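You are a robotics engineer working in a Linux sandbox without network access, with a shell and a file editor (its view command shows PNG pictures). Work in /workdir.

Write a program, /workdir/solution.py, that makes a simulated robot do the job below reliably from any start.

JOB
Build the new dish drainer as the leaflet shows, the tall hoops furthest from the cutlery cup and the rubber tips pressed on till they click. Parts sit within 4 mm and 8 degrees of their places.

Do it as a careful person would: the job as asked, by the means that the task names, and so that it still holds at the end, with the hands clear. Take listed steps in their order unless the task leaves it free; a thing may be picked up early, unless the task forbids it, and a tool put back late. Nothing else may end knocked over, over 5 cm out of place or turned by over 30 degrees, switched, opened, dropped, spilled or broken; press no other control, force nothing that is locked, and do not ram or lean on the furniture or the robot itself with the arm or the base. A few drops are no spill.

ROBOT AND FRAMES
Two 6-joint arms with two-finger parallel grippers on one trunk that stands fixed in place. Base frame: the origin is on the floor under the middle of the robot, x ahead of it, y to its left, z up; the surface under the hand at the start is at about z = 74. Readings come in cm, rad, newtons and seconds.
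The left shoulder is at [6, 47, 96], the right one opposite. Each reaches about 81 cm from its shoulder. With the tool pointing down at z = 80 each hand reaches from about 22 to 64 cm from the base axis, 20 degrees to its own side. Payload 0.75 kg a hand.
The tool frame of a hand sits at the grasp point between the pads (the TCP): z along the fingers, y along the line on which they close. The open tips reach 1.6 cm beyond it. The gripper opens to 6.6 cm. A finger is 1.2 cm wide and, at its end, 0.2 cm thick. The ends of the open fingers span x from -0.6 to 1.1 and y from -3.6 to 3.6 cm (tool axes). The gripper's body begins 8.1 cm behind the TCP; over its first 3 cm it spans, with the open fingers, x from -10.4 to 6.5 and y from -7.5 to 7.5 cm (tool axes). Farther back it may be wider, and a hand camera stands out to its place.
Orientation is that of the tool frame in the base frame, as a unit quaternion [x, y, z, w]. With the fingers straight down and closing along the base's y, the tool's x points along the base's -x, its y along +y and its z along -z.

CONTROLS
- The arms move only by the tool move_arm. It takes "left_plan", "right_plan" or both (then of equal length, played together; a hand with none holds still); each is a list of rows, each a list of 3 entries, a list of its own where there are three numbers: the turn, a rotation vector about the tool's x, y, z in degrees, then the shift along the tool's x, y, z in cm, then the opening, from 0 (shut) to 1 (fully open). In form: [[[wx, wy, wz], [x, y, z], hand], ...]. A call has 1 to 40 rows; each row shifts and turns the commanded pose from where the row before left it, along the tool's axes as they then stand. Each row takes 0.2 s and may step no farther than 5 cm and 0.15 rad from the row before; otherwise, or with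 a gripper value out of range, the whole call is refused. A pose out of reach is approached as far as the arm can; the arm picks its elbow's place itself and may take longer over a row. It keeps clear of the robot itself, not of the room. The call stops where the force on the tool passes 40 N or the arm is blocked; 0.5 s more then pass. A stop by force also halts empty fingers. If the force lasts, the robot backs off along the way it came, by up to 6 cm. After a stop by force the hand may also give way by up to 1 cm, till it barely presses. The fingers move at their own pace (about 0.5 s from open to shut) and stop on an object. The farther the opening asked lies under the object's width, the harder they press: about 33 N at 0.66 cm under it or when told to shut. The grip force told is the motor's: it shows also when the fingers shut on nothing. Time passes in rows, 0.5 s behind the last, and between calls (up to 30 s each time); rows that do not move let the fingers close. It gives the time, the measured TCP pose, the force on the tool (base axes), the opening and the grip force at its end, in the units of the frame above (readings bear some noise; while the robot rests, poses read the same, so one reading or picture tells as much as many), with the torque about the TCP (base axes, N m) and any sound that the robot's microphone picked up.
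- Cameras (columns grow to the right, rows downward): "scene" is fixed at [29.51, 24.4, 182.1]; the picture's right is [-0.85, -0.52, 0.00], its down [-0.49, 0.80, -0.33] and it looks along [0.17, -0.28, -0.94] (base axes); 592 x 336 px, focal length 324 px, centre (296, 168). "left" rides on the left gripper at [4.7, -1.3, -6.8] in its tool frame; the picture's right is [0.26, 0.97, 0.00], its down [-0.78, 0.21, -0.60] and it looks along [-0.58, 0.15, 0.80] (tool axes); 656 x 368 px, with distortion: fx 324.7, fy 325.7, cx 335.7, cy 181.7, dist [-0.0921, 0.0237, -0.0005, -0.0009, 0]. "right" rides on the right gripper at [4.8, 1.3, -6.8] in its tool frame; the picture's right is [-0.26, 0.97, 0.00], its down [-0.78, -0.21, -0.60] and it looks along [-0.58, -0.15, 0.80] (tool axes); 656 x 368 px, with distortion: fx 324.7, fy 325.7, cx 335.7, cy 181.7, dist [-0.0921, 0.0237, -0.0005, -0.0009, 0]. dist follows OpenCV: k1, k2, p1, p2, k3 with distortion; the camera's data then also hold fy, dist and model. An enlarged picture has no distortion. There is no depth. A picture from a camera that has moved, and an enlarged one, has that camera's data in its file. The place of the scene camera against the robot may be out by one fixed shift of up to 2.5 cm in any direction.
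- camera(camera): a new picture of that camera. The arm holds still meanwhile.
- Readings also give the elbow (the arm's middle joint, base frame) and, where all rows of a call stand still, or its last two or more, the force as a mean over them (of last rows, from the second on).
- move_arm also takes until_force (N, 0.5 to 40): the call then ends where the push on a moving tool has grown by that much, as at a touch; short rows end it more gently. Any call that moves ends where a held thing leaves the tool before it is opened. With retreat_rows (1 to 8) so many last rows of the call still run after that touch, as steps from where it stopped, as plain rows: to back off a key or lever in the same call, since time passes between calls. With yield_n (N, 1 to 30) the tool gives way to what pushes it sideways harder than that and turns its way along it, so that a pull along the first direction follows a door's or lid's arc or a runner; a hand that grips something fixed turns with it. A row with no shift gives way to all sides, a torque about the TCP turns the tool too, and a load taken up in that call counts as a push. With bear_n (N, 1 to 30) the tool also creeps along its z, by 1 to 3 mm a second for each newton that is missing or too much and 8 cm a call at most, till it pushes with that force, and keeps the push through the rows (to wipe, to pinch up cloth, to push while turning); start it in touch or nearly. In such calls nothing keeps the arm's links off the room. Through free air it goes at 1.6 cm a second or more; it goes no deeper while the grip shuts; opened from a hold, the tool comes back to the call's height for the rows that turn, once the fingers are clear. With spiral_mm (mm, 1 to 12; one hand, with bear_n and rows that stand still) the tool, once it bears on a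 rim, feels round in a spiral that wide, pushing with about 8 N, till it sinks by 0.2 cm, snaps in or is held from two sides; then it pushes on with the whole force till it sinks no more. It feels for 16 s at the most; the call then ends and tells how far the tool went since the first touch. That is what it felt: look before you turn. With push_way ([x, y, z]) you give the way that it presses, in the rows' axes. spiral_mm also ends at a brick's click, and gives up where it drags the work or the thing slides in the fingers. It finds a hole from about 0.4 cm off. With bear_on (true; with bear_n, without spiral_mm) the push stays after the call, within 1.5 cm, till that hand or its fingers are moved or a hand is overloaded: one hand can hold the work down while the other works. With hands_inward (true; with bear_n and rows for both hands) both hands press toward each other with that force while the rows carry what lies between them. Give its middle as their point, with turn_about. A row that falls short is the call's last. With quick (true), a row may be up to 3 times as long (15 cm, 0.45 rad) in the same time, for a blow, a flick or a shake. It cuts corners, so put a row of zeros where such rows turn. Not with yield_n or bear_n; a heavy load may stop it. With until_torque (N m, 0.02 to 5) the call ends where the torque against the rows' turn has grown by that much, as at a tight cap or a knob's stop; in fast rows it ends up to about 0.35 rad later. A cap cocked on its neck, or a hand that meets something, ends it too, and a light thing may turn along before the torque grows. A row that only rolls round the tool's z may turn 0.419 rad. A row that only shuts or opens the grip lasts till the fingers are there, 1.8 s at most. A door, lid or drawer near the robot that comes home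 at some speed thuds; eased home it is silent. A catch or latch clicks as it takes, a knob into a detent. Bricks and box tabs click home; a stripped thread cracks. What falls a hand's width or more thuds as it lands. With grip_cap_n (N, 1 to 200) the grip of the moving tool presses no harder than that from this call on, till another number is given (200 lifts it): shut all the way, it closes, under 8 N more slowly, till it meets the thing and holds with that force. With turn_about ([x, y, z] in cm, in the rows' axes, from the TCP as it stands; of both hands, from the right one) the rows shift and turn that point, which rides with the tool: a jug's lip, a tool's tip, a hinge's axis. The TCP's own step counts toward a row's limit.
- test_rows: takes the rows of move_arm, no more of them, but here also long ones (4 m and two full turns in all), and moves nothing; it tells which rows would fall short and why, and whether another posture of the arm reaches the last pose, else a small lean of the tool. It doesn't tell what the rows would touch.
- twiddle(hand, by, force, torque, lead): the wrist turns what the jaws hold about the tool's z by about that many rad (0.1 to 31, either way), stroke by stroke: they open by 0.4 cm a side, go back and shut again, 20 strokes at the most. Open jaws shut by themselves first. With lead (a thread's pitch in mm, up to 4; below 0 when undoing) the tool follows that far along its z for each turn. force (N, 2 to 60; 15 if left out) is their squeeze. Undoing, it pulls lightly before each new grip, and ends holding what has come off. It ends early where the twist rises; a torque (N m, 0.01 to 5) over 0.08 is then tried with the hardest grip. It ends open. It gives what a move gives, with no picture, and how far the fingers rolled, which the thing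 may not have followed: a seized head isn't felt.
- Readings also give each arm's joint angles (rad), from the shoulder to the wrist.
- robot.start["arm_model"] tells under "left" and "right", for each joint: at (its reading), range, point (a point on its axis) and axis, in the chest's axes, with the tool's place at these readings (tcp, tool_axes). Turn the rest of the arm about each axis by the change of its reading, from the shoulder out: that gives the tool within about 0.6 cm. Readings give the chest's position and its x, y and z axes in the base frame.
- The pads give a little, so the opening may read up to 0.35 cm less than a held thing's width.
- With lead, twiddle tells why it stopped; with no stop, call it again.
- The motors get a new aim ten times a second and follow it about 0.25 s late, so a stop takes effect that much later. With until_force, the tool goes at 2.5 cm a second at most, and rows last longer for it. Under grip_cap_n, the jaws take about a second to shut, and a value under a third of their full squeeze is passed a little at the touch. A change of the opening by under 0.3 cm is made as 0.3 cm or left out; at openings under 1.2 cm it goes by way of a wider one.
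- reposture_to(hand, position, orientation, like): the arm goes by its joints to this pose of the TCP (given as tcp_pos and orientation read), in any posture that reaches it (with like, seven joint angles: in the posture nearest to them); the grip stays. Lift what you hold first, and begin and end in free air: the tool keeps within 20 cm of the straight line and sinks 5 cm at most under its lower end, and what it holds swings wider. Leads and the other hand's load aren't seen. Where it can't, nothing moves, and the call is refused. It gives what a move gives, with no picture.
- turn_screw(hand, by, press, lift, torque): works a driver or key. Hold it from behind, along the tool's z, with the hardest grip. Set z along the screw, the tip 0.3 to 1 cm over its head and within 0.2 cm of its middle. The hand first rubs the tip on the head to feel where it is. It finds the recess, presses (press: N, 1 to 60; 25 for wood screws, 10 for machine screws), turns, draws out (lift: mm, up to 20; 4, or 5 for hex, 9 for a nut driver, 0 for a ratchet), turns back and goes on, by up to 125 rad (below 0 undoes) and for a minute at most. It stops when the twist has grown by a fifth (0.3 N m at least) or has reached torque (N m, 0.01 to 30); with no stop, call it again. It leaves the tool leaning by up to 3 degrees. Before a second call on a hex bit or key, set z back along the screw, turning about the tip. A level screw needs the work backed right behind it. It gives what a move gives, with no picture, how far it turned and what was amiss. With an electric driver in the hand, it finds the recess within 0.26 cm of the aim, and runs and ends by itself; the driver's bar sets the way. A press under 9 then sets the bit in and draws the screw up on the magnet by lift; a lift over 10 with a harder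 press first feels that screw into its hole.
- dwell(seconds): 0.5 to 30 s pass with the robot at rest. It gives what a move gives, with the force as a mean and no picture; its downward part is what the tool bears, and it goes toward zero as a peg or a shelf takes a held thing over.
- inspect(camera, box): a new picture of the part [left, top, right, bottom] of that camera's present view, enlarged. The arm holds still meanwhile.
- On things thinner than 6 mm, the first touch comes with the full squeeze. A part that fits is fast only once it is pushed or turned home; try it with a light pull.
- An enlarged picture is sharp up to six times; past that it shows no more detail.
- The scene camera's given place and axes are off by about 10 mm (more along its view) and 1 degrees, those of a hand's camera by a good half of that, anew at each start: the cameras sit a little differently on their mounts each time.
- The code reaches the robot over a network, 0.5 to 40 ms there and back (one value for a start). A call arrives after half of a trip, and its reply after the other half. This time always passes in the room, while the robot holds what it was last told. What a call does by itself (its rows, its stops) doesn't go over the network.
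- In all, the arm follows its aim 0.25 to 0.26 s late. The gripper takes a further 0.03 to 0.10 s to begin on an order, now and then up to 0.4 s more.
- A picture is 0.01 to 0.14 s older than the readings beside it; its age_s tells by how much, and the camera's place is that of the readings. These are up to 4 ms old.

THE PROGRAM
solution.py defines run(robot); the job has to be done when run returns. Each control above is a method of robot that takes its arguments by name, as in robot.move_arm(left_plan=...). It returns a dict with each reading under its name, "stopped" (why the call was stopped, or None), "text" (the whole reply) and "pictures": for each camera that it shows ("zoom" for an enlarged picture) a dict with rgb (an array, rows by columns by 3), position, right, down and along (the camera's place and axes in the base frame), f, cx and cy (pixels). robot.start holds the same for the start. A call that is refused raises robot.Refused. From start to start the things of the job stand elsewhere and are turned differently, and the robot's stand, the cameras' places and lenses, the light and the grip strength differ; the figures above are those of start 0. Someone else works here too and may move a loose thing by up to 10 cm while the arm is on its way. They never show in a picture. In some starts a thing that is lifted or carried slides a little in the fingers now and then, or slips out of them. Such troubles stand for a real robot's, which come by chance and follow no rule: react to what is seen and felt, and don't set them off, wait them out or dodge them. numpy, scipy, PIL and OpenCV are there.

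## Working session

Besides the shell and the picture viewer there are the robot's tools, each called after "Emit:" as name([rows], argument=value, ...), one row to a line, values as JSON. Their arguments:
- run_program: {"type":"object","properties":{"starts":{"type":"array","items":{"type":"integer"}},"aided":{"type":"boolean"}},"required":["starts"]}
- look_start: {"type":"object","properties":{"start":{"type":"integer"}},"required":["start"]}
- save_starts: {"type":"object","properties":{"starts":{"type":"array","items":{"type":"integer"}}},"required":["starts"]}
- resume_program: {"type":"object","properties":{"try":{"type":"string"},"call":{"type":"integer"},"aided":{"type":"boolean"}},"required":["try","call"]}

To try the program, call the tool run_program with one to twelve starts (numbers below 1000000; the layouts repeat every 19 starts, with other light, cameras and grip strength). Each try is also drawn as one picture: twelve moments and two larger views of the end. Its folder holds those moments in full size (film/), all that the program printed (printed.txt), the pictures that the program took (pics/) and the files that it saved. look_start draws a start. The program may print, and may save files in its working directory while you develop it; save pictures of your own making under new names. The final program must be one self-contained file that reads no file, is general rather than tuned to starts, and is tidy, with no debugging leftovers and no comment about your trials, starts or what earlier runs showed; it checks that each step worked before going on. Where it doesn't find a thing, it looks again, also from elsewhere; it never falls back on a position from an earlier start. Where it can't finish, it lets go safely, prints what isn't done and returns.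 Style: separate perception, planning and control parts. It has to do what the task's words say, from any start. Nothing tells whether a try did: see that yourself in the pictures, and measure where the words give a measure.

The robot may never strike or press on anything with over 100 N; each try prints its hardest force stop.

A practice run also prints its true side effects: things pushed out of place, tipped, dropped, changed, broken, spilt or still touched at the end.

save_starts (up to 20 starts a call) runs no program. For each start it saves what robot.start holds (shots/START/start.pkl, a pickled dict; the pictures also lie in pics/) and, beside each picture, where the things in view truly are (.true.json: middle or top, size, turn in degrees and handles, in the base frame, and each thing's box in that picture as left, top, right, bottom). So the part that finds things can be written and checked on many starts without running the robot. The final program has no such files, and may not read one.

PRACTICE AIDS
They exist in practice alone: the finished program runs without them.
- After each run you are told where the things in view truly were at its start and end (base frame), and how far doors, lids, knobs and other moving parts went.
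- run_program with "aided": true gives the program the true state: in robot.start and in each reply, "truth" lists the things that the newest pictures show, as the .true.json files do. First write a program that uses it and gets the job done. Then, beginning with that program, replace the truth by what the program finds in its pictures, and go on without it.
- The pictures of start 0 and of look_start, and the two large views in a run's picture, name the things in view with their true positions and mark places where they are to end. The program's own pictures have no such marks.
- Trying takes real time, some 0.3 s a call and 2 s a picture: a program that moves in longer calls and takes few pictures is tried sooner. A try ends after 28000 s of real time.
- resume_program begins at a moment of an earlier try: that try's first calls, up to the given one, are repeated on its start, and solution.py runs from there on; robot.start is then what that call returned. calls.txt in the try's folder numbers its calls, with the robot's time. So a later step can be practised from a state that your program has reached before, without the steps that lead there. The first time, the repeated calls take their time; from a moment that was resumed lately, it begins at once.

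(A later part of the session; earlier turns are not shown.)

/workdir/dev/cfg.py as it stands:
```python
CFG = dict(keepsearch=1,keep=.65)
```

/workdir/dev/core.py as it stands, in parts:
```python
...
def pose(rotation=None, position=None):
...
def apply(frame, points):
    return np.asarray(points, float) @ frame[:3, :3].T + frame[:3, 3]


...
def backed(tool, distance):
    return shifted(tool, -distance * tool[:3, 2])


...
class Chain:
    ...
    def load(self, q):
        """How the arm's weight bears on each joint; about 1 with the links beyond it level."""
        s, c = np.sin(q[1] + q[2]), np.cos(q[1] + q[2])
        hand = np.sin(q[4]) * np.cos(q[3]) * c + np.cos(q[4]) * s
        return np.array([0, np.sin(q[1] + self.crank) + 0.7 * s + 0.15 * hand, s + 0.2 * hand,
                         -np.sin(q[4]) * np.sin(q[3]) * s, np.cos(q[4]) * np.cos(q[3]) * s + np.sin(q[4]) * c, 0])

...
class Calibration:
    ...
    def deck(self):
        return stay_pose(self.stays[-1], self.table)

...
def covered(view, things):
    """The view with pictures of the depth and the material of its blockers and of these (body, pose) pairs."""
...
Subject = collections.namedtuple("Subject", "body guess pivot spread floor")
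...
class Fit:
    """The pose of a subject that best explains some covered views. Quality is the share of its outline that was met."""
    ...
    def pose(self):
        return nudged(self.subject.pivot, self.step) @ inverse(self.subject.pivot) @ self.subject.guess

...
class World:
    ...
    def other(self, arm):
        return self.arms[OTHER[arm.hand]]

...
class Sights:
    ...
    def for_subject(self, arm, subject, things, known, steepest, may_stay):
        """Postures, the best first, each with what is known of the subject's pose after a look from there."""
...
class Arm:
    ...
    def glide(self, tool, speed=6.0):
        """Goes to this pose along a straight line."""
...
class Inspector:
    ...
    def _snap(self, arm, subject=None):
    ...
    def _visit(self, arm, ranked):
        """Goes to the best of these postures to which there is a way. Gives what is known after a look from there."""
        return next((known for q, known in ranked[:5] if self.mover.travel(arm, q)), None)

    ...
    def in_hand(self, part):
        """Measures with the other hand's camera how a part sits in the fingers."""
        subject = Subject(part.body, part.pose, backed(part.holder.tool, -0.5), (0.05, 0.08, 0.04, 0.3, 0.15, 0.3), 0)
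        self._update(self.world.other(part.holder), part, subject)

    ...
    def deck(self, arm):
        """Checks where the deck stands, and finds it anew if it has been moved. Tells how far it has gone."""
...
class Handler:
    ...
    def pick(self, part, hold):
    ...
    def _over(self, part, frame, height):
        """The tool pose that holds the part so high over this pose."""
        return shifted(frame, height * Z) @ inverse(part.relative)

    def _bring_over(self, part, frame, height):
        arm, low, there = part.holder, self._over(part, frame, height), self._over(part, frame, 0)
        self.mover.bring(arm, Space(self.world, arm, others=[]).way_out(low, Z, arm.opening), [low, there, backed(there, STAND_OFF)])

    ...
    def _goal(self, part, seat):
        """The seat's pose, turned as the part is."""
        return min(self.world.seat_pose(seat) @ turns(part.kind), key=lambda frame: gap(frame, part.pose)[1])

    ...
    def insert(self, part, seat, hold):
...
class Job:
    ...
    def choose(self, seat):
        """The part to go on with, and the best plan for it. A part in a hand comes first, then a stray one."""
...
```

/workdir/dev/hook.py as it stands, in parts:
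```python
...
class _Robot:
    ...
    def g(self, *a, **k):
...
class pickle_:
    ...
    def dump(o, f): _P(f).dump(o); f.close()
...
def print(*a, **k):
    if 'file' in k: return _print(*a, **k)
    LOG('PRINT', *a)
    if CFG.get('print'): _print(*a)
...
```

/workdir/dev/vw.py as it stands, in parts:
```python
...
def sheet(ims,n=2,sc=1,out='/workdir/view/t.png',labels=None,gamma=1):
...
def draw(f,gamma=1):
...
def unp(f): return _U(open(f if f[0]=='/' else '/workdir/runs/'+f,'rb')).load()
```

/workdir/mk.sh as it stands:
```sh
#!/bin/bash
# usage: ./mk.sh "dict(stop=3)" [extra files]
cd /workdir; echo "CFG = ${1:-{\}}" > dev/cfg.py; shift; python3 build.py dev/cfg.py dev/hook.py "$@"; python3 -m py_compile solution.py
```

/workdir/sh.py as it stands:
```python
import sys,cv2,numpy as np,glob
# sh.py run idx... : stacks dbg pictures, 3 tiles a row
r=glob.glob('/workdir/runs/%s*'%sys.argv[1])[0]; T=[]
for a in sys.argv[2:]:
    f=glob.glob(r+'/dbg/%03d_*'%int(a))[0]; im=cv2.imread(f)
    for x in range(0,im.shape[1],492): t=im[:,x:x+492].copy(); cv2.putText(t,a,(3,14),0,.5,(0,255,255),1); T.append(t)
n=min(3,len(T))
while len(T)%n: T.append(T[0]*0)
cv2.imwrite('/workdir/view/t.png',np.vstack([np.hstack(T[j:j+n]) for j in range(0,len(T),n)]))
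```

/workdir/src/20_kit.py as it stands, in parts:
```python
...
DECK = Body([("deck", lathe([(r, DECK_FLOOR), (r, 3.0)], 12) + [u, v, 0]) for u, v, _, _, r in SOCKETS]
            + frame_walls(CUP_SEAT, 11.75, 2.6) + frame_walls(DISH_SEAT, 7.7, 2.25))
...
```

```bash
cd /workdir && cat src/40_view.py src/44_fit.py
```

```text
# ======================================================================================
# Perception: pictures and cameras
# ======================================================================================
# For each material: the mix of the colours' logarithms in which it stands out from what lies around it.
TONES = {"black": (-0.5, -0.5, -0.5), "beech": (2.4, 0.0, -3.0), "teal": (-2.0, 2.0, 0.0), "hole": (-0.8, -0.8, -0.8)}
MATERIALS = [*TONES, "deck", "robot"]
# The share of each material's outline that can be expected to show; beech is much like the table.
SHOWING = np.array([1.0, 0.55, 1.0, 1.0])


class View:
    """A picture with its lens, and the joint readings of the hand that took it."""

    def __init__(self, picture, hand, q):
        self.hand, self.q = hand, q
        self.rgb = np.asarray(picture["rgb"])
        self.gray = self.rgb.astype(np.float32).mean(axis=2)
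        self.size = np.array(self.gray.shape[::-1])
        self.focal = np.array([picture["f"], picture.get("fy") or picture["f"]], float)
        self.centre = np.array([picture["cx"], picture["cy"]]) - 0.5
        self.dist = None if picture.get("dist") is None else np.array(picture["dist"], float)
        self.pose, self.blockers, self.cover = None, [], None
        self.tones = {}

    def tone(self, material):
        if material not in self.tones:
            colours = np.log(cv2.GaussianBlur(self.rgb.astype(np.float32), (0, 0), 0.7) + 12)
            self.tones[material] = colours @ np.float32(TONES[material])
        return self.tones[material]

    def project(self, points, camera=None):
        """Pixels of these points; those beside or behind the camera land far outside."""
        camera = self.pose if camera is None else camera
        local = (np.asarray(points, float) - camera[:3, 3]) @ camera[:3, :3]
        depth = np.maximum(local[..., 2], 1e-3)
        x, y = local[..., 0] / depth, local[..., 1] / depth
        if self.dist is not None:
            k1, k2, p1, p2, _ = self.dist
            r = np.minimum(x * x + y * y, 3.0)
            scale = 1 + k1 * r + k2 * r * r
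            x, y = (x * (scale + 2 * p1 * np.clip(y, -2, 2)) + p2 * (r + 2 * np.minimum(x * x, 3)),
                    y * (scale + 2 * p2 * np.clip(x, -2, 2)) + p1 * (r + 2 * np.minimum(y * y, 3)))
        return np.clip(np.stack([x, y], axis=-1) * self.focal + self.centre, -9999, 9999)

    def depth(self, points):
        return (points - self.pose[:3, 3]) @ self.pose[:3, 2]

    def inside(self, pixels, border=0.0):
        return np.all((pixels >= border) & (pixels <= self.size - 1 - border), axis=-1)


def sample(image, pixels):
    """The image's values at these pixels."""
    flat = pixels.reshape(-1, 2).astype(np.float32)
    padded = np.zeros((-(-max(len(flat), 1) // 1024) * 1024, 2), np.float32)
    padded[:len(flat)] = flat
    values = cv2.remap(image, padded.reshape(-1, 1024, 2), None, cv2.INTER_LINEAR, borderMode=cv2.BORDER_REPLICATE)
    return values.reshape((-1,) + image.shape[2:])[:len(flat)].reshape(pixels.shape[:-1] + image.shape[2:])


def camera_pose(picture):
    u, _, v = np.linalg.svd(np.column_stack([picture["right"], picture["down"], picture["along"]]))
    return pose(u @ v, picture["position"])


def tool_reading(reply, hand):
    return pose(Rotation.from_quat(reply[hand + "_orientation"]).as_matrix(), reply[hand + "_tcp_pos"])


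def joint_reading(reply, hand, chain):
    """The joint angles, sharpened by the finer reading of the tool's pose."""
    q = np.delete(reply[hand + "_joint angles"], 2)
    told, at = tool_reading(reply, hand), chain.forward(q)
    miss = np.r_[told[:3, 3] - at[:3, 3], rotation_vector(told[:3, :3] @ at[:3, :3].T)]
    weight = np.array([1 / 0.012] * 3 + [1 / 0.0008] * 3)
    rows = np.vstack([chain.jacobian(q) * weight[:, None], np.eye(6) / 0.0007])
    return q + np.linalg.lstsq(rows, np.r_[miss * weight, np.zeros(6)], rcond=None)[0]


class HandCamera:
    """Takes the pictures of one hand's camera and knows how it sits on the tool."""

    def __init__(self, robot, hand, chain):
        self.robot, self.hand, self.chain = robot, hand, chain
        picture = robot.start["pictures"][hand]
        q = joint_reading(robot.start, hand, chain)
        self.told_mount = inverse(chain.forward(q)) @ camera_pose(picture)
        self.error = np.zeros(6)
        self.lens = View(picture, hand, q)

    @property
    def mount(self):
        return nudged(self.told_mount, self.error)

    def place(self, view):
        view.pose = self.chain.tool(view.q) @ self.mount
        return view

    def _view(self, picture):
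        q = self.chain.solve(camera_pose(picture) @ inverse(self.told_mount))
        return self.place(View(picture, self.hand, q))

    def preview(self, q):
        """A view without a picture of its own, as from readings q."""
        view = copy.copy(self.lens)
        view.q = q
        return self.place(view)

    def whole(self):
        return self._view(self.robot.camera(camera=self.hand)["pictures"][self.hand])

    def zoom(self, points, q, margin=8.0):
        """An enlarged picture that takes in these points, with the arm at readings q."""
        size = self.lens.size
        pixels = np.clip(self.lens.project(points, self.chain.tool(q) @ self.mount), 0, size)
        low, high = pixels.min(axis=0) - margin, pixels.max(axis=0) + margin
        span = size * np.clip(np.max((high - low) / size), 1 / 6, 1)
        corner = np.clip((low + high - span) / 2, 0, size - span)
        box = [int(round(value)) for value in np.r_[corner, corner + span]]
        return self._view(self.robot.inspect(camera=self.hand, box=box)["pictures"]["zoom"])

    def aimed(self, target, distance, direction, up, pixel=(330, 80)):
        """The tool pose from which target shows at this pixel, seen along direction, the camera on its up side."""
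        mount = self.mount
        ray = mount[:3, :3] @ unit(np.r_[(pixel - self.lens.centre) / self.lens.focal, 1])
        turn = axes(direction, cross(direction, up)) @ axes(ray, cross(ray, X)).T
        return pose(turn, target - distance * unit(direction) - turn @ mount[:3, 3])
# ======================================================================================
# Perception: fitting a body's outline to pictures
# ======================================================================================
def hulls(view, body, frame):
    """For each piece: its corners on the outline, as points and as pixels."""
    points = apply(frame, body.corners)
    pixels = view.project(points).astype(np.float32)
    for span in body.spans:
        order = cv2.convexHull(pixels[span], returnPoints=False)[:, 0] + span.start
        yield points[order], pixels[order]


def covered(view, things):
    """The view with pictures of the depth and the material of its blockers and of these (body, pose) pairs."""
    shapes = []
    for body, frame in [*view.blockers, *things]:
        local = apply(inverse(view.pose) @ frame, body.corners)
        if local[:, 2].max() < 1:
            continue
        pixels = view.project(np.c_[local[:, :2], np.maximum(local[:, 2], 0.5)], np.eye(4))
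        if np.all(pixels.max(axis=0) > 0) and np.all(pixels.min(axis=0) < view.size):
            pixels, firsts = pixels.round().astype(np.int32), [span.start for span in body.spans]
            depths = np.add.reduceat(local[:, 2], firsts) / np.diff([*firsts, len(local)])
            shapes += [(depth, MATERIALS.index(material), pixels[span])
                       for depth, span, material in zip(depths, body.spans, body.materials) if depth > 0]
    view.cover = np.empty((*view.size[::-1], 2), np.float32)
    cv2.rectangle(view.cover, (0, 0), view.size.tolist(), (1e3, -1), cv2.FILLED)
    for depth, material, pixels in sorted(shapes, key=lambda shape: -shape[0]):
        cv2.fillConvexPoly(view.cover, cv2.convexHull(pixels), (float(depth), material))
    return view


def lookup(image, pixels):
    column, row = np.moveaxis(np.clip(pixels.round().astype(int), 0, np.subtract(image.shape[1::-1], 1)), -1, 0)
    return image[row, column]


# A body that is sought around guess. Spread tells how far it may be turned and shifted in the axes of pivot.
# Nothing of it shows below floor.
Subject = collections.namedtuple("Subject", "body guess pivot spread floor")


class Outline:
    """The part of a body's outline that shows in one view."""

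    SPACING = 0.3

    def __init__(self, view, body, frame, floor):
        self.view = view
        points, normals, kinds, mask = [], [], [], np.zeros(view.size[::-1], np.uint8)
        for material, (corners, pixels) in zip(body.materials, hulls(view, body, frame)):
            cv2.fillConvexPoly(mask, (pixels * 16).astype(np.int32), 1, shift=4)
            corners, sides = np.vstack([corners, corners[:1]]), np.roll(pixels, -1, axis=0) - pixels
            way = np.r_[0, np.cumsum(np.linalg.norm(np.diff(corners, axis=0), axis=1))]
            at = np.arange(self.SPACING / 2, way[-1], self.SPACING)
            points.append(np.column_stack([np.interp(at, way, column) for column in corners.T]))
            normals.append(unit(sides[np.searchsorted(way, at) - 1] @ [[0, -1], [1, 0]]))
            kinds += [MATERIALS.index(material)] * len(at)
        points, normals, kinds = np.vstack(points), np.vstack(normals), np.array(kinds, int)
        pixels, depth = view.project(points), np.maximum(view.depth(points), 1)
        across = normals * (view.focal[0] / depth)[:, None]
        keep = view.inside(pixels, 2) & (points[:, 2] > floor) & (depth > 3)
        keep &= lookup(mask, pixels + normals * 1.5 + across * 0.05) == 0
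        for offset in (0.12, 0.3) if body is HOLES else (-0.15, 0.0, 0.15, 0.3):
            near, material = lookup(view.cover, pixels + across * offset).T
            keep &= (near > depth + 0.5) & (material != kinds) & (material != MATERIALS.index("robot"))
        self.points, self.normals, self.across = points[keep], normals[keep], across[keep]
        self.pixels, self.kinds = pixels[keep], kinds[keep]

    def tones(self, offsets):
        """The picture's tones on lines across the outline."""
        tones = np.zeros((len(self.kinds), len(offsets)), np.float32)
        for kind in set(self.kinds):
            chosen = self.kinds == kind
            lines = self.pixels[chosen, None] + self.across[chosen, None] * offsets[:, None]
            tones[chosen] = sample(self.view.tone(MATERIALS[kind]), lines)
        return tones

    def slopes(self, pivot):
        """How far each outline point moves outward as the body turns and shifts in the axes of pivot."""
        rays = self.view.pose[:3, :2] @ self.normals.T
        sight = unit(self.points - self.view.pose[:3, 3])
        along = self.view.pose[:3, 2]
        outward = (rays.T - along * (np.sum(rays.T * sight, axis=1) / (sight @ along))[:, None]) @ pivot[:3, :3]
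        return np.c_[np.cross(apply(inverse(pivot), self.points), outward), outward]


def edge_strength(tones, width):
    """From 0 to 1: how clearly the tone falls outward over this many steps."""
    fall = -ndimage.gaussian_filter1d(tones, width, axis=1, order=1, mode="nearest") * width * 2.5
    return np.tanh(np.maximum(fall, 0))


def doubt(subject, covariance):
    """The standard deviation of a subject's marks, given that of its turn and shift."""
    arms = apply(inverse(subject.pivot) @ subject.guess, subject.body.marks)
    slopes = np.concatenate([np.cross(np.eye(3), arms[:, None]), np.broadcast_to(np.eye(3), (8, 3, 3))], axis=1)
    slopes = slopes @ subject.pivot[:3, :3].T * [1, 1, 0.6]
    return np.sqrt(np.einsum("nik,ij,njk", slopes, covariance, slopes) / 8)


class Fit:
    """The pose of a subject that best explains some covered views. Quality is the share of its outline that was met."""

    STEP, FEWEST = 0.025, 12

    def __init__(self, views, subject):
        self.views, self.subject, self.spread = views, subject, np.asarray(subject.spread, float)
        self.step, self.count, self.quality, self.doubt = np.zeros(6), 0, 0.0, np.inf
        if self._search() and self._refine(0.2) and self._refine(0.1):
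            self._refine(0.06)

    @property
    def pose(self):
        return nudged(self.subject.pivot, self.step) @ inverse(self.subject.pivot) @ self.subject.guess

    def _measure(self, reach):
        subject, offsets = self.subject, np.arange(-round(reach / self.STEP), round(reach / self.STEP) + 1) * self.STEP
        self.outlines = [Outline(view, subject.body, self.pose, subject.floor) for view in self.views]
        self.count = sum(len(outline.points) for outline in self.outlines)
        pivot = shifted(subject.pivot, subject.pivot[:3, :3] @ self.step[3:])
        return (offsets, np.vstack([outline.tones(offsets) for outline in self.outlines]),
                np.vstack([outline.slopes(pivot) for outline in self.outlines]))

    def _search(self):
        """Tries many poses, closer and closer round the best."""
        subject = self.subject
        size = np.linalg.norm(apply(inverse(subject.pivot) @ subject.guess, subject.body.corners), axis=1).max()
        _, tones, slopes = self._measure(min(0.4 + 2.5 * (self.spread[:3].max() * size + self.spread[3:].max()), 3.5))
        if self.count < self.FEWEST:
            return False
        chosen = np.unique(np.linspace(0, self.count - 1, 220).astype(int))
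        tones, slopes = tones[chosen], (slopes[chosen] * self.spread / self.STEP).astype(np.float32)
        random, last = np.random.default_rng(0), tones.shape[1] - 1
        tries = random.normal(size=(2000, 6)) * random.uniform(0.2, 1.3, (2000, 1))
        for width in (8, 6, 4, 3, 2):
            strength = edge_strength(tones, width)
            places = np.clip((tries.astype(np.float32) @ slopes.T + (last + 1) / 2).astype(np.int32), 0, last)
            score = strength[np.arange(len(chosen)), places].mean(axis=1) - 0.004 * np.sum(tries ** 2, axis=1)
            best = tries[np.argsort(-score)[:25]]
            stride = np.linalg.cholesky(np.linalg.inv(slopes.T @ slopes / len(slopes) / width ** 2 + np.eye(6)))
            tries = np.vstack([best, np.repeat(best, 28, axis=0) + random.normal(size=(700, 6)) @ stride.T * 0.45])
        self.step = best[0] * self.spread
        return True

    def _refine(self, window):
        """Moves the outline onto the nearest edges within this distance."""
        offsets, tones, slopes = self._measure(window + 0.3)
        if self.count < self.FEWEST:
            self.quality = 0.0
            return False
        fall = -ndimage.gaussian_filter1d(tones, 1.6, axis=1, order=1, mode="nearest") * 4
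        peak = np.argmax(np.tanh(fall) * np.exp(-0.5 * (offsets / window) ** 2), axis=1)
        edges = offsets[peak]
        for _ in range(3):
            share = np.maximum(fall, 1e-6) ** 2 * np.exp(-0.5 * ((offsets - edges[:, None]) / 0.06) ** 2)
            edges = share @ offsets / share.sum(axis=1)
        strength = np.tanh(np.maximum(fall[np.arange(self.count), peak], 0) * 2)
        rows, change = np.c_[slopes, np.ones(self.count)], np.zeros(7)
        prior = np.diag(1 / np.r_[self.spread, 0.04] ** 2)
        for scale in (window, window / 2, 0.04, 0.04):
            weight = (strength / (1 + ((edges - rows @ change) / scale) ** 2)) ** 2 / 0.08 ** 2
            covariance = np.linalg.inv(rows.T * weight @ rows + prior)
            change = covariance @ (rows.T * weight @ edges - prior @ np.r_[self.step, 0])
        self.step = np.r_[rotation_vector(rotation(change[:3]) @ rotation(self.step[:3])), self.step[3:] + change[3:6]]
        inner, outer = (tones[np.arange(self.count), np.clip(peak + step, 0, len(offsets) - 1)] for step in (-8, 8))
        self.matched = (abs(edges - rows @ change) < 0.08) & (strength > 0.45) & (inner - outer > 0.15)
        self.quality = self.matched.sum() / sum(SHOWING[outline.kinds].sum() for outline in self.outlines)
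        self.doubt = doubt(self.subject, covariance[:6, :6])
        return True
```

```bash
cd /workdir && awk '$1>=905 && $1<=1075' runs/024_start5/log.txt | cut -c1-190 | grep -v "settle\|park" | head -70; ls runs/024_start5 runs/024_start5/state
```

```text
 905 1647    = measure left 0.80 ->  fit q0.70 n126 v2 d0.052 step [-0.  -0.   0.1] [ 0.02 -0.01 -0.  ] 078_measure
 905 1647   = deck left -> 0.06 
 912 1658    = measure left ->  fit q0.65 n185 v2 d0.067 step [ 0.3 -0.3 -0.5] [ 0.13 -0.15  0.11] 079_measure
 912 1658   = in_hand cup[36.26 -14.03 78.50 h-1 l0.5] ->  
 927 1671   = _line_up cup[36.35 -13.77 77.06 h-1 l0.2] -> 0.07 
 928 1673   = _lower cup[36.79 -13.22 76.47 h-1 l1.1] -> False 
 929 1675  X insert the cup did not go in 
 929 1675  PRINT Looking again, as the cup did not go in.
 929 1675  > recover cup[36.49 -13.55 78.69 h-1 l0.4] False
 931 1678  = choose seat cup -> cup[36.54 -13.42 84.69 h-1 l0.8] plan -0.0 r(0.1,0.1,7.0 p0 l0 c0.0) insert r(0.1,0.1,7.0 p0 l0 c0.0) 
 931 1678  > insert cup[36.54 -13.42 84.69 h-1 l0.8] seat cup r(0.1,0.1,7.0 p0 l0 c0.0)
 937 1690    = measure left 0.80 ->  fit q0.69 n108 v2 d0.049 step [ 0.  -0.   0.1] [-0.04 -0.02  0.  ] 080_measure
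 937 1690   = deck left -> 0.07 
 946 1708    = measure left ->  fit q0.76 n163 v2 d0.118 step [0.8 0.3 0.4] [ 0.01 -0.05  0.02] 081_measure
 946 1708   = in_hand cup[36.28 -13.83 78.45 h-1 l1.0] ->  
 966 1727   = _line_up cup[36.35 -13.78 76.90 h-1 l0.2] -> 0.08 
 967 1729   = _lower cup[36.41 -13.62 76.36 h-1 l0.4] -> False 
 968 1731  X insert the cup did not go in 
 968 1731  PRINT Looking again, as the cup did not go in.
 968 1731  > recover cup[36.43 -13.66 78.63 h-1 l0.1] False
 970 1735  = choose seat cup -> cup[36.41 -13.66 90.64 h-1 l0.3] plan -0.0 r(0.1,0.2,7.1 p1 l1 c0.0) insert r(0.1,0.2,7.1 p1 l1 c0.0) 
 970 1735  > insert cup[36.41 -13.66 90.64 h-1 l0.3] seat cup r(0.1,0.2,7.1 p1 l1 c0.0)
 977 1742    = measure left 0.80 ->  fit q0.65 n176 v3 d0.043 step [-0.  0. -0.] [ 0. -0.  0.] 082_measure
 977 1742   = deck left -> 0.07 
 987 1766    = measure left ->  fit q0.72 n199 v2 d0.125 step [0.  1.2 0.3] [-0.02 -0.04  0.17] 083_measure
 987 1766   = in_hand cup[36.22 -13.79 78.46 h-1 l1.2] ->  
1007 1785   = _line_up cup[36.37 -13.66 77.07 h-1 l0.1] -> 0.08 
1008 1786   = _lower cup[36.66 -13.40 76.26 h-1 l1.2] -> False 
1009 1789  X insert the cup did not go in 
1009 1789  PRINT Looking again, as the cup did not go in.
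1009 1789  > recover cup[36.39 -13.69 78.65 h-1 l0.4] False
1011 1792  = choose seat cup -> cup[36.47 -13.61 81.78 h-1 l0.7] plan -0.0 r(0.1,0.2,7.2 p1 l1 c0.0) insert r(0.1,0.2,7.2 p1 l1 c0.0) 
1011 1792  > insert cup[36.47 -13.61 81.78 h-1 l0.7] seat cup r(0.1,0.2,7.2 p1 l1 c0.0)
1017 1803    = measure left 0.80 ->  fit q0.67 n66 v1 d0.064 step [-0.  -0.   0.1] [-0.02  0.07  0.  ] 084_measure
1017 1803   = deck left -> 0.11 
1022 1810    = measure left ->  fit q0.74 n238 v2 d0.051 step [-0.7  0.7 -0.2] [-0.08  0.21 -0.39] 085_measure
1022 1810   = in_hand cup[36.46 -13.56 78.94 h-1 l1.1] ->  
1027 1814   = _line_up cup[36.44 -13.69 77.03 h-1 l0.1] -> 0.06 
1028 1816   = _lower cup[36.80 -13.39 76.65 h-1 l1.2] -> False 
1029 1818  X insert the cup did not go in 
1029 1818  PRINT Looking again, as the cup did not go in.
1029 1818  > recover cup[36.52 -13.66 78.71 h-1 l0.3] False
1031 1821  = choose seat cup -> cup[36.55 -13.63 84.73 h-1 l0.7] plan 0.1 r(-0.0,-0.0,6.8 p2 l0 c0.0) insert r(-0.0,-0.0,6.8 p2 l0 c0.2) 
1031 1821  > insert cup[36.55 -13.63 84.73 h-1 l0.7] seat cup r(-0.0,-0.0,6.8 p2 l0 c0.2)
1035 1829    = measure left 0.80 ->  fit q0.69 n59 v1 d0.066 step [ 0. -0. -0.] [-0.  0.  0.] 086_measure
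1035 1829   = deck left -> 0.12 
1044 1846    = measure left ->  fit q0.70 n192 v2 d0.087 step [ 0.5  0.4 -0.8] [-0.07 -0.15  0.14] 087_measure
1044 1846   = in_hand cup[36.40 -14.04 78.29 h-0 l1.1] ->  
1049 1851   = _line_up cup[36.43 -13.75 77.00 h-1 l0.1] -> 0.05 
1050 1853   = _lower cup[36.65 -13.53 76.46 h-1 l0.7] -> False 
1051 1855  X insert the cup did not go in 
1051 1855  PRINT Looking again, as the cup did not go in.
1051 1855  > recover cup[36.54 -13.79 78.68 h-1 l0.3] False
1053 1858  = choose seat cup -> cup[36.58 -13.74 84.68 h-1 l0.4] plan -0.0 r(-0.1,0.2,7.0 p2 l0 c0.0) insert r(-0.1,0.2,7.0 p2 l0 c0.0) 
1053 1858  > insert cup[36.58 -13.74 84.68 h-1 l0.4] seat cup r(-0.1,0.2,7.0 p2 l0 c0.0)
1057 1867    = measure left 0.80 ->  fit q0.65 n52 v1 d0.069 step [-0.  0. -0.] [0.01 0.09 0.  ] 088_measure
1057 1867   = deck left -> 0.10 
1066 1881    = measure left ->  fit q0.74 n188 v2 d0.079 step [-0.4  0.6  0.7] [0.11 0.06 0.01] 089_measure
1066 1881   = in_hand cup[36.19 -13.84 78.26 h-2 l0.8] ->  
runs/024_start5:
calls.txt
dbg
film
film.png
fit_060.pkl
fit_075.pkl
log.txt
moves.pkl
pics
printed.txt
solution.py
state

runs/024_start5/state:
00_76.pkl
01_129.pkl
02_201.pkl
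03_233.pkl
04_264.pkl
05_298.pkl
06_339.pkl
07_386.pkl
08_432.pkl
09_481.pkl
10_529.pkl
11_597.pkl
12_640.pkl
13_678.pkl
14_741.pkl
15_800.pkl
16_840.pkl
17_891.pkl
18_1088.pkl
```

```bash
cd /workdir && cat > dev/lo.py <<'E'
import sys,re,glob,numpy as np
for r in sorted(sum([glob.glob('/workdir/runs/%s*'%a) for a in sys.argv[1:]],[])):
    print('##',r)
    for l in open(r+'/log.txt'):
        m=re.search(r'= (_line_up|_lower) ([a-z ]+)\[([-\d.]+) ([-\d.]+) ([-\d.]+) h(-?\d+) l([\d.]+)\] -> (\S+)',l)
        if '> insert' in l: g=re.search(r' ([lr]\(.*\))',l)[1]
        if m:
            p=np.array(list(map(float,m.groups()[2:5])))
            if m[1]=='_line_up': p0=p; e=m[8]
            else: print(l[:4],m[2].ljust(11),g.ljust(34),e,(p-p0).round(2),'l',m[7],m[8])
        if 'SEATED' in l and 'cup' in l: print(l.rstrip())
E
python3 dev/lo.py 024
```

```text
## /workdir/runs/024_start4
 121 handle      l(0.1,-0.0,5.0 p0 l0 c0.0)         0.05 [-0.05 -0.15 -2.26] l 0.1 True
 188 handle      r(-1.4,-0.0,5.1 p15 l0 c0.0)       0.13 [ 0.   -0.06 -2.03] l 0.1 True
 236 tall hoop   l(0.0,0.0,9.3 p0 l0 c0.0)          0.06 [-0.02 -0.1  -2.32] l 0.1 True
 277 tall hoop   l(0.1,0.1,9.2 p0 l0 c0.0)          0.06 [-0.02 -0.05 -2.26] l 0.1 True
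 324 tall hoop   l(0.0,-0.0,9.2 p0 l0 c0.0)         0.17 [-0.16 -0.29 -2.34] l 0.6 True
 361 tall hoop   l(1.1,-0.1,9.9 p0 l0 c0.9)         0.07 [ 0.01 -0.04 -2.22] l 0.2 True
 395 low hoop    l(2.4,0.0,6.3 p33 l15 c0.4)        0.06 [ 0.04  0.02 -1.87] l 0.3 True
 441 low hoop    l(0.1,0.0,5.7 p15 l0 c0.4)         0.07 [-0.07 -0.23 -2.  ] l 0.3 True
 480 low hoop    l(2.4,0.0,6.3 p15 l0 c0.3)         0.08 [ 0.04 -0.21 -2.27] l 0.4 True
 517 low hoop    l(-0.0,0.1,6.5 p21 l14 c0.2)       0.09 [ 0.13 -0.15 -1.97] l 0.1 True
 571 post        r(-0.1,0.1,10.0 p45 l0 c0.0)       0.10 [ 0.11  0.07 -1.76] l 0.2 True
 616 post        l(-0.5,-0.1,10.3 p59 l0 c0.1)      0.07 [ 0.04 -0.21 -1.69] l 0.4 True
 668 post        r(0.0,-0.1,10.0 p30 l0 c0.0)       0.18 [ 0.38  0.45 -0.23] l 1.3 False
 690 post        r(-0.0,-0.1,9.7 p29 l0 c0.0)       0.05 [ 0.05  0.29 -1.92] l 0.5 True
 729 tip         r(0.3,-0.0,1.5 p40 l0 c0.2)        0.01 [ 0.12  0.17 -0.18] l 0.8 True
 814 tip         l(-0.1,-0.0,1.8 p20 l0 c0.0)       0.22 [ 0.22 -0.24 -0.72] l 0.6 True
 861 tip         r(0.3,-0.1,1.6 p30 l0 c0.1)        0.07 [ 0.07  0.26 -0.27] l 1.0 True
 892 sponge dish r(-1.7,2.7,2.6 p10 l0 c0.5)        0.03 [-0.1   0.01 -1.4 ] l 0.2 True
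 936 cup         r(-0.0,-0.0,6.9 p0 l0 c0.2)        0.06 [ 0.36  0.36 -0.45] l 0.8 False
 958 cup         r(0.2,-0.2,7.0 p0 l0 c0.0)         0.06 [ 0.31  0.05 -0.84] l 0.7 False
 996 cup         r(-0.1,-0.1,7.0 p1 l0 c0.1)        0.02 [-0.01  0.   -1.64] l 0.2 True
1001 1852  SEATED cup [0.04 0.09 0.15] lean 0.2 turn -0.1
1032 divider     r(-0.1,-0.0,8.7 p0 l0 c0.0)        0.04 [ 0.2  -0.03 -7.83] l 0.5 True
1045 1951  SEATED cup [0.   0.06 0.09] lean 0.3 turn -0.7
1090 2064  SEATED cup [0.07 0.09 0.04] lean 1.1 turn -0.1
## /workdir/runs/024_start5
  99 handle      l(-0.1,0.1,4.9 p0 l0 c0.0)         0.05 [ 0.13 -0.12 -0.37] l 0.5 False
 122 handle      l(-0.1,-0.2,4.9 p8 l8 c0.0)        0.06 [ 0.1   0.08 -1.99] l 0.1 True
 175 handle      r(-1.5,0.0,4.8 p30 l0 c0.0)        0.05 [ 0.29  0.45 -0.35] l 1.2 False
 193 handle      r(-1.5,0.1,4.8 p31 l1 c0.0)        0.05 [ 0.1   0.07 -1.9 ] l 0.4 True
 227 tall hoop   l(0.1,-0.1,9.2 p0 l0 c0.0)         0.05 [ 0.05 -0.15 -2.14] l 0.2 True
 257 tall hoop   l(-0.1,0.0,9.8 p0 l0 c0.4)         0.04 [-0.06 -0.23 -2.08] l 0.2 True
 291 tall hoop   l(0.0,0.0,9.9 p0 l0 c0.2)          0.03 [ 0.13 -0.08 -2.05] l 0.2 True
 333 tall hoop   l(-0.0,-0.2,9.2 p0 l0 c0.2)        0.11 [ 0.09 -0.22 -2.29] l 0.4 True
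 379 low hoop    l(4.1,0.2,5.7 p46 l10 c0.3)        0.03 [-0.11 -0.22 -1.96] l 0.4 True
 425 low hoop    l(-0.1,0.0,5.8 p14 l0 c0.1)        0.07 [ 0.13  0.17 -2.21] l 0.3 True
 474 low hoop    l(2.3,-0.0,5.9 p15 l0 c0.2)        0.13 [ 0.09 -0.16 -2.16] l 0.1 True
 523 low hoop    l(-0.1,0.1,6.3 p21 l15 c0.4)       0.06 [-0.07  0.   -2.05] l 0.2 True
 567 post        r(-0.2,-0.1,6.0 p30 l0 c0.0)       0.08 [ 0.6   0.67 -0.83] l 2.0 False
 589 post        r(-0.2,0.1,6.3 p30 l0 c0.0)        0.06 [ 0.13  0.12 -1.94] l 0.5 True
 633 post        r(-0.2,0.1,10.2 p44 l0 c0.3)       0.12 [ 0.06  0.23 -1.78] l 0.1 True
 670 post        r(-0.2,0.0,10.0 p15 l0 c0.0)       0.03 [ 0.26 -0.11 -2.08] l 0.2 True
 732 tip         r(0.3,-0.0,1.6 p29 l0 c0.1)        0.06 [ 0.08  0.1  -0.79] l 0.4 True
 791 tip         r(0.4,-0.0,1.6 p40 l0 c0.1)        0.19 [ 0.09  0.27 -0.34] l 0.4 True
 831 tip         r(-0.0,0.0,1.7 p10 l0 c0.1)        0.02 [ 0.11  0.14 -0.36] l 0.6 True
 882 sponge dish r(3.3,1.4,2.6 p0 l0 c0.8)          0.05 [-0.03 -0.09 -1.29] l 0.0 True
 928 cup         r(-0.1,-0.0,6.9 p0 l0 c0.2)        0.07 [ 0.44  0.55 -0.59] l 1.1 False
 967 cup         r(0.1,0.1,7.0 p0 l0 c0.0)          0.08 [ 0.06  0.16 -0.54] l 0.4 False
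1008 cup         r(0.1,0.2,7.1 p1 l1 c0.0)          0.08 [ 0.29  0.26 -0.81] l 1.2 False
1028 cup         r(0.1,0.2,7.2 p1 l1 c0.0)          0.06 [ 0.36  0.3  -0.38] l 1.2 False
1050 cup         r(-0.0,-0.0,6.8 p2 l0 c0.2)        0.05 [ 0.22  0.22 -0.54] l 0.7 False
1082 cup         r(-0.1,0.2,7.0 p2 l0 c0.0)         0.05 [-0.59 -0.04 -1.35] l 0.7 True
1088 1912  SEATED cup [0.03 0.07 0.08] lean 0.3 turn -0.2
1128 divider     r(0.0,-0.1,8.6 p0 l0 c0.0)         0.03 [ 0.17  0.05 -8.  ] l 0.6 True
1140 2004  SEATED cup [-0.01  0.08  0.07] lean 0.2 turn -0.1
1187 2107  SEATED cup [ 0.03  0.05 -0.02] lean 1.1 turn -0.1
```

```bash
cd /workdir && python3 -c "
import json,glob
f=sorted(glob.glob('shots/5/**/*scene*.true.json',recursive=True))[0]
d=json.load(open(f)); d=d if isinstance(d,list) else d.get('things',d)
for t in d:
    if any(k in t['name'] for k in ('cup','deck','dish')): print(t)
"; python3 sh.py 024_start5 79 81 83 85 87 89
```

```text
{'name': 'drainer deck', 'centre': [40.9, -3.0, 75.5], 'size': [35.0, 24.0, 3.0], 'yaw': -91.0, 'tilt': 0, 'foot_top_z': [74.0, 77.0], 'box': [258, 123, 420, 241]}
{'name': 'black cutlery cup', 'centre': [39.8, -30.3, 78.4], 'size': [5.6, 11.0, 8.0], 'yaw': -93.0, 'tilt': 0, 'foot_top_z': [74.4, 82.4], 'box': [440, 128, 471, 148]}
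```

View /workdir/view/t.png

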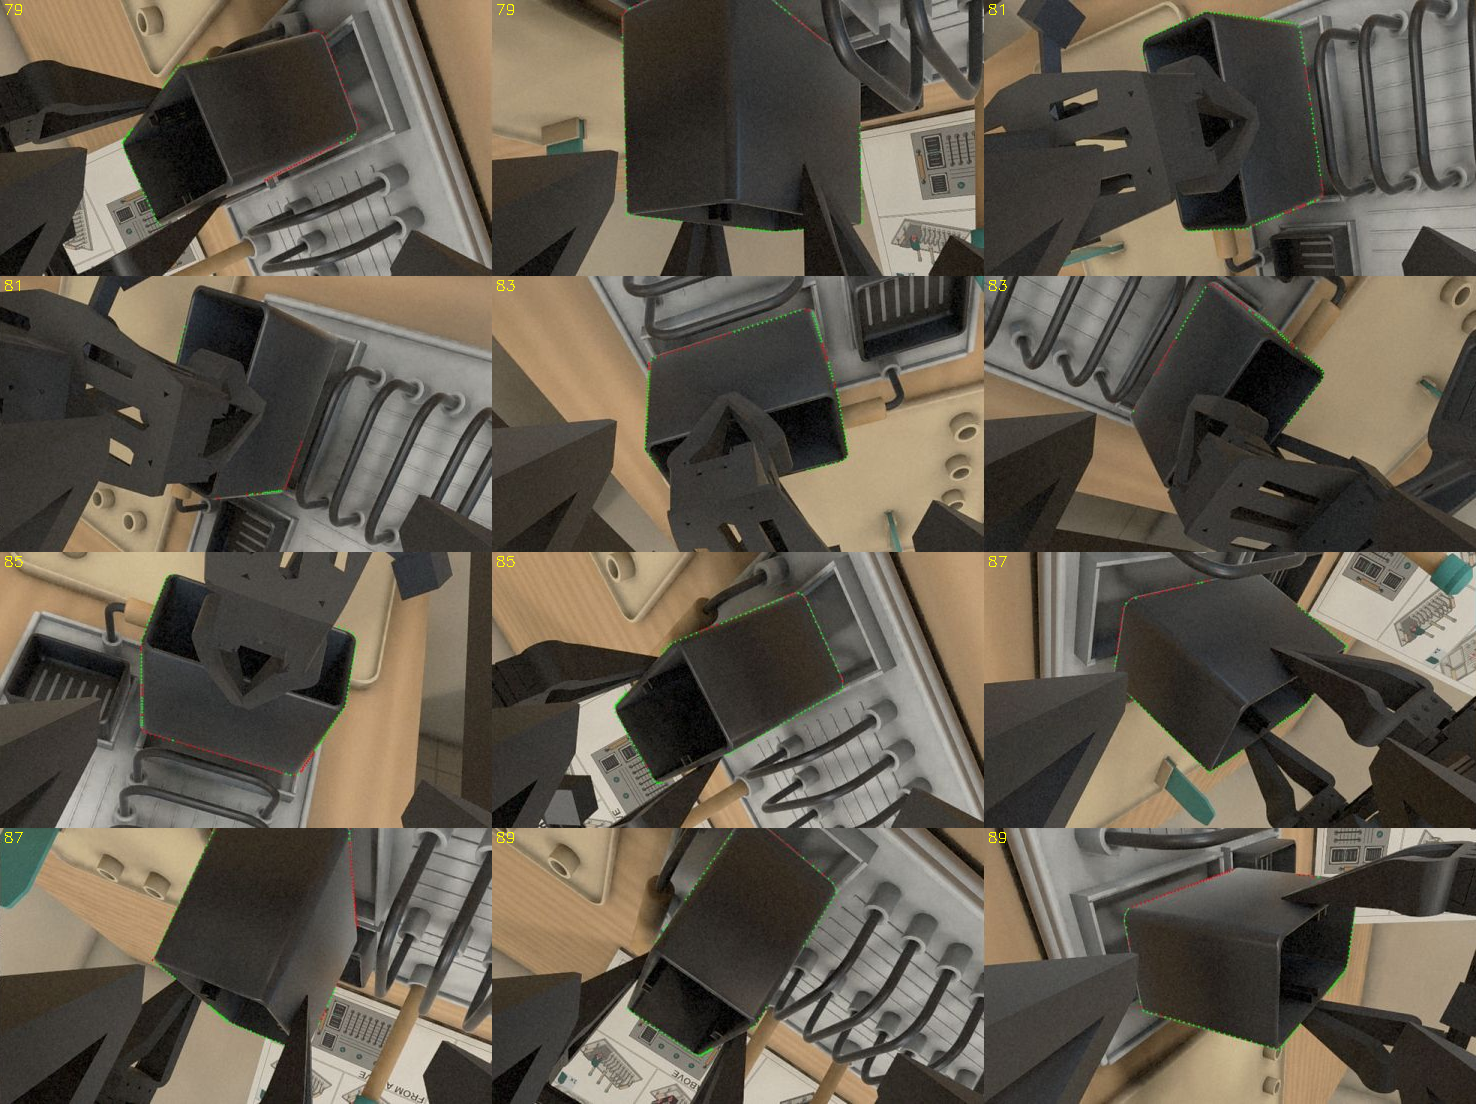

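```bash
cd /workdir && cat > dev/s_cup.py <<'E'
def _script(job):
    seat=job.seats[17]; part,plan=job.choose(seat); job.handler.pick(part,plan.first)
    part,plan=job.choose(seat); h=job.handler; arm=part.holder; obs=job.world.other(arm); ins=job.inspector
    h._bring_over(part,plan.second.frame,3.2); ins.deck(obs)
    arm.glide(h._over(part,h._goal(part,seat),3.2),8)
    ins.in_hand(part)
    sub=Subject(part.body, part.pose, backed(part.holder.tool, -0.5), (0.05, 0.08, 0.04, 0.3, 0.15, 0.3), 0)
    things=job.world.things([part]); views=[]; wh=[]
    for k in range(10):
        ins._visit(obs, ins.sights.for_subject(obs, sub, things, np.diag(1/np.square(sub.spread)), 1.3, False)[k%3:])
        views.append(covered(ins._snap(obs,sub),things)); wh.append(covered(ins._snap(obs),job.world.things([DECK])))
    pickle.dump((views,wh,sub,job.world.deck),open('cup.pkl','wb'))
CFG['script']=_script
E
./mk.sh "dict(state='/workdir/runs/024_start5/state/17_891.pkl')" dev/s_cup.py; cat dev/vw.py | head -60
```

```text
import sys,pickle; sys.path.insert(0,'/workdir/dev')
from core import *
np.set_printoptions(precision=2,suppress=True,linewidth=200)
def load(run):
    d=pickle.load(open(f'/workdir/runs/{run}/data.pkl','rb'))
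    for it in d['items']: it['view'].gray=it['view'].rgb.astype(np.float32).mean(2)
    return d
def sheet(ims,n=2,sc=1,out='/workdir/view/t.png',labels=None,gamma=1):
    o=[]
    for k,im in enumerate(ims):
        im=np.ascontiguousarray(im[:,:,::-1]) if im.ndim==3 else cv2.cvtColor(im.astype(np.uint8),cv2.COLOR_GRAY2BGR)
        if gamma!=1: im=(255*(im/255.)**gamma).astype(np.uint8)
        if sc!=1: im=cv2.resize(im,None,fx=sc,fy=sc,interpolation=cv2.INTER_AREA if sc<1 else cv2.INTER_CUBIC)
        cv2.putText(im,str(labels[k] if labels else k),(3,14),0,.5,(0,255,255),1); o.append(im)
    h=max(i.shape[0] for i in o); w=max(i.shape[1] for i in o)
    o=[cv2.copyMakeBorder(i,0,h-i.shape[0],0,w-i.shape[1],0) for i in o]
    while len(o)%n: o.append(np.zeros_like(o[0]))
    cv2.imwrite(out,np.vstack([np.hstack(o[j:j+n]) for j in range(0,len(o),n)]))
def ortho(v,F,a,b,step=.02,grid=1):
    """resample the x-y plane of frame F; x right, y up; ticks each grid cm"""
    xs,ys=np.meshgrid(np.arange(a[0],a[1],step),np.arange(b[1],b[0],-step))
    im=sample(v.rgb,v.project(apply(F,np.stack([xs,ys,0*xs],-1)))).copy()
    for x in np.arange(np.ceil(a[0]/grid)*grid,a[1],grid):
        c=int(round((x-a[0])/step)); cv2.putText(im,'%g'%x,(c-6,im.shape[0]-4),0,.35,(255,0,0),1)
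        for y in np.arange(np.ceil(b[0]/grid)*grid,b[1],grid):
            r=int(round((b[1]-y)/step)); cv2.drawMarker(im,(c,r),(255,0,0),0,3)
    for y in np.arange(np.ceil(b[0]/grid)*grid,b[1],grid): cv2.putText(im,'%g'%y,(1,int((b[1]-y)/step)+3),0,.35,(255,0,0),1)
    return im
def hit(v,px,z=None,plane=None):
    d=v.pose[:3,:3]@np.r_[(np.array(px)-v.centre)/v.focal,1]; o=v.pose[:3,3]
    n,c=(Z,z) if plane is None else plane
    return o+d*(c-o@n)/(d@n)
def draw(f,gamma=1):
    ims=[]; k=0
    for o in f.outlines:
        im=o.view.rgb.copy()
        for p in o.pixels:
            ok=f.matched[k] if hasattr(f,'matched') and k<len(f.matched) else 0
            cv2.circle(im,tuple(int(round(a)) for a in p),1,(0,255,0) if ok else (255,0,0),-1); k+=1
        ims.append(im)
    return ims
import core
class _U(pickle.Unpickler):
    def persistent_load(s,k): return None if k=='robot' else eval(k,vars(core))
def unp(f): return _U(open(f if f[0]=='/' else '/workdir/runs/'+f,'rb')).load()
```

Emit:
resume_program(try="024_start5", call=891)

```text
start 5: the program ran to its end; ended at 1706 s after 51 calls; force stops 0; side effects: drainer cup is still touched; picture: runs/025_start5/film.png
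truly, at the start (base frame, cm): drainer deck middle [40.9, -3.0, 75.5], turned -91.0 degrees; tall plate hoop middle [50.0, 40.0, 79.3], turned -90.0 degrees; tall plate hoop middle [34.7, 31.3, 79.3], turned -90.0 degrees; tall plate hoop middle [50.1, 31.4, 79.3], turned -90.0 degrees; tall plate hoop middle [34.6, 39.9, 79.3], turned -90.0 degrees; low saucer hoop middle [50.0, 35.7, 77.6], turned -90.0 degrees; low saucer hoop middle [34.7, 27.0, 77.6], turned -90.0 degrees; low saucer hoop middle [50.1, 27.1, 77.6], turned -90.0 degrees; low saucer hoop middle [34.6, 35.6, 77.6], turned -90.0 degrees; beech drainer handle middle [50.1, 22.8, 77.4], turned -90.0 degrees; beech drainer handle middle [34.7, 22.7, 77.4], turned -90.0 degrees; beech glass post middle [52.2, -28.9, 80.4], turned -93.0 degrees; beech glass post middle [51.9, -34.4, 80.4], turned -93.0 degrees; beech glass post middle [51.7, -39.9, 80.4], turned -93.0 degrees; black cutlery cup middle [39.8, -30.3, 78.4], turned -93.0 degrees; teal cutlery divider middle [44.7, -42.6, 79.3], turned -93.0 degrees
truly, at the end (base frame, cm): drainer deck middle [40.9, -3.0, 75.5], turned -91.0 degrees; tall plate hoop middle [37.1, 4.4, 80.3], turned 89.0 degrees; tall plate hoop middle [37.1, 6.8, 80.3], turned 89.0 degrees; tall plate hoop middle [37.0, 1.6, 80.3], turned -91.0 degrees; tall plate hoop middle [37.2, 9.4, 80.3], turned -91.0 degrees; low saucer hoop middle [36.7, -8.6, 78.6], turned 89.0 degrees; low saucer hoop middle [36.8, -6.0, 78.6], turned 89.0 degrees; low saucer hoop middle [36.9, -0.8, 78.6], turned -91.0 degrees; low saucer hoop middle [36.9, -3.4, 78.6], turned 89.0 degrees; beech drainer handle middle [40.5, -18.9, 78.4], turned 89.0 degrees; beech drainer handle middle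 [41.3, 13.1, 78.4], turned -91.0 degrees; beech glass post middle [49.0, -7.2, 81.4], turned -68.0 degrees; beech glass post middle [49.4, 7.8, 81.4], turned -130.0 degrees; beech glass post middle [49.2, 0.3, 81.4], turned 177.0 degrees; black cutlery cup middle [36.0, -14.2, 82.1], turned 89.0 degrees; teal cutlery divider middle [44.7, -42.6, 79.3], turned -93.0 degrees
```

```bash
cd /workdir && grep -n "cal \|measure\|in_hand" runs/024_start5/log.txt | head -3; cat runs/025_start5/log.txt | cut -c1-170; cat > /tmp/a.py <<'E'
import sys; sys.path.insert(0,'/workdir/dev')
from vw import *
views,wh,sub,deck=unp('025_start5/cup.pkl')
print(deck[:3,3], sub.guess[:3,3])
f=Fit(views,sub); print(f.quality,f.step,f.pose[:3,3])
sheet(draw(f)[:9],3,.75,gamma=.6)
for i in range(0,10,2):
    g=Fit(views[i:i+2],sub); print(i,g.quality,g.doubt,(apply(g.pose,[0,0,0])-f.pose[:3,3]).round(2))
E
python3 /tmp/a.py
```

```text
15:  76  160  cal 11111111111110110110111 table 74.06 [41.11 -2.78 74.06 h-91 l0.0] [ 0.4  0.2  0.3 -1.7 -0.3  1.5] [ 1.4  0.2 -0.2 -3.7 -0.7 -4.1]
25:  88  179    = measure right 0.80 ->  fit q0.99 n134 v1 d0.034 step [ 0.   0.  -0.1] [0.05 0.05 0.  ] 002_measure
27:  93  189    = measure right ->  fit q0.93 n215 v2 d0.043 step [-8.   0.4  0.2] [ 0.02 -0.29  0.09] 003_measure
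 891    0  ==== seat 17 cup real 718
 891    0  = choose seat cup -> cup[40.17 -30.11 74.40 h177 l0.0] plan 0.1 r(0.0,0.0,7.0 p0 l0 c0.0) insert r(0.0,0.0,7.0 p0 l0 c0.1) 
 891    0  > pick cup[40.17 -30.11 74.40 h177 l0.0] r(0.0,0.0,7.0 p0 l0 c0.0)
 895 1626   = glance cup[40.26 -30.16 74.42 h-3 l0.2] -> True fit q0.96 n78 v1 d0.124 step [ 0.   0.2 -0.4] [-0.11 -0.05 -0.02] 001_glance
 896 1628   = settle 0.10 -> 0.08 
 899 1631   = settle 0.12 -> 0.05 
 900 1632   gripped right 5.53
 901 1634  = choose seat cup -> cup[40.22 -30.23 76.77 h-3 l0.2] plan 0.1 r(0.0,0.1,7.0 p0 l0 c0.0) insert r(0.0,0.1,7.0 p0 l0 c0.2) 
 902 1638  = park left ->  
 905 1651   = measure left 0.80 ->  fit q0.72 n53 v1 d0.068 step [-0. -0.  0.] [-0. -0.  0.] 002_measure
 905 1651  = deck left -> 0.17 
 912 1665   = measure left ->  fit q0.68 n236 v3 d0.059 step [-0.5 -0.6 -0.6] [-0.    0.13  0.05] 003_measure
 912 1665  = in_hand cup[36.36 -13.92 78.53 h180 l0.9] ->  
 942 1705  END real 768
[41.07 -2.7  74.06] [ 36.36 -13.92  78.53]
0.5888888888888889 [-0.02 -0.    0.   -0.12  0.05  0.21] [ 36.21 -14.08  78.32]
0 0.5836734693877551 0.12415110523988661 [-0.01 -0.03  0.05]
2 0.6228813559322034 0.0860632781512646 [-0.01 -0.16 -0.02]
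4 0.583710407239819 0.06014597285908553 [ 0.06 -0.04 -0.02]
6 0.6061946902654868 0.07017366323994244 [-0.02  0.05 -0.01]
8 0.6527196652719666 0.06359553445938963 [-0.03  0.08  0.01]
```

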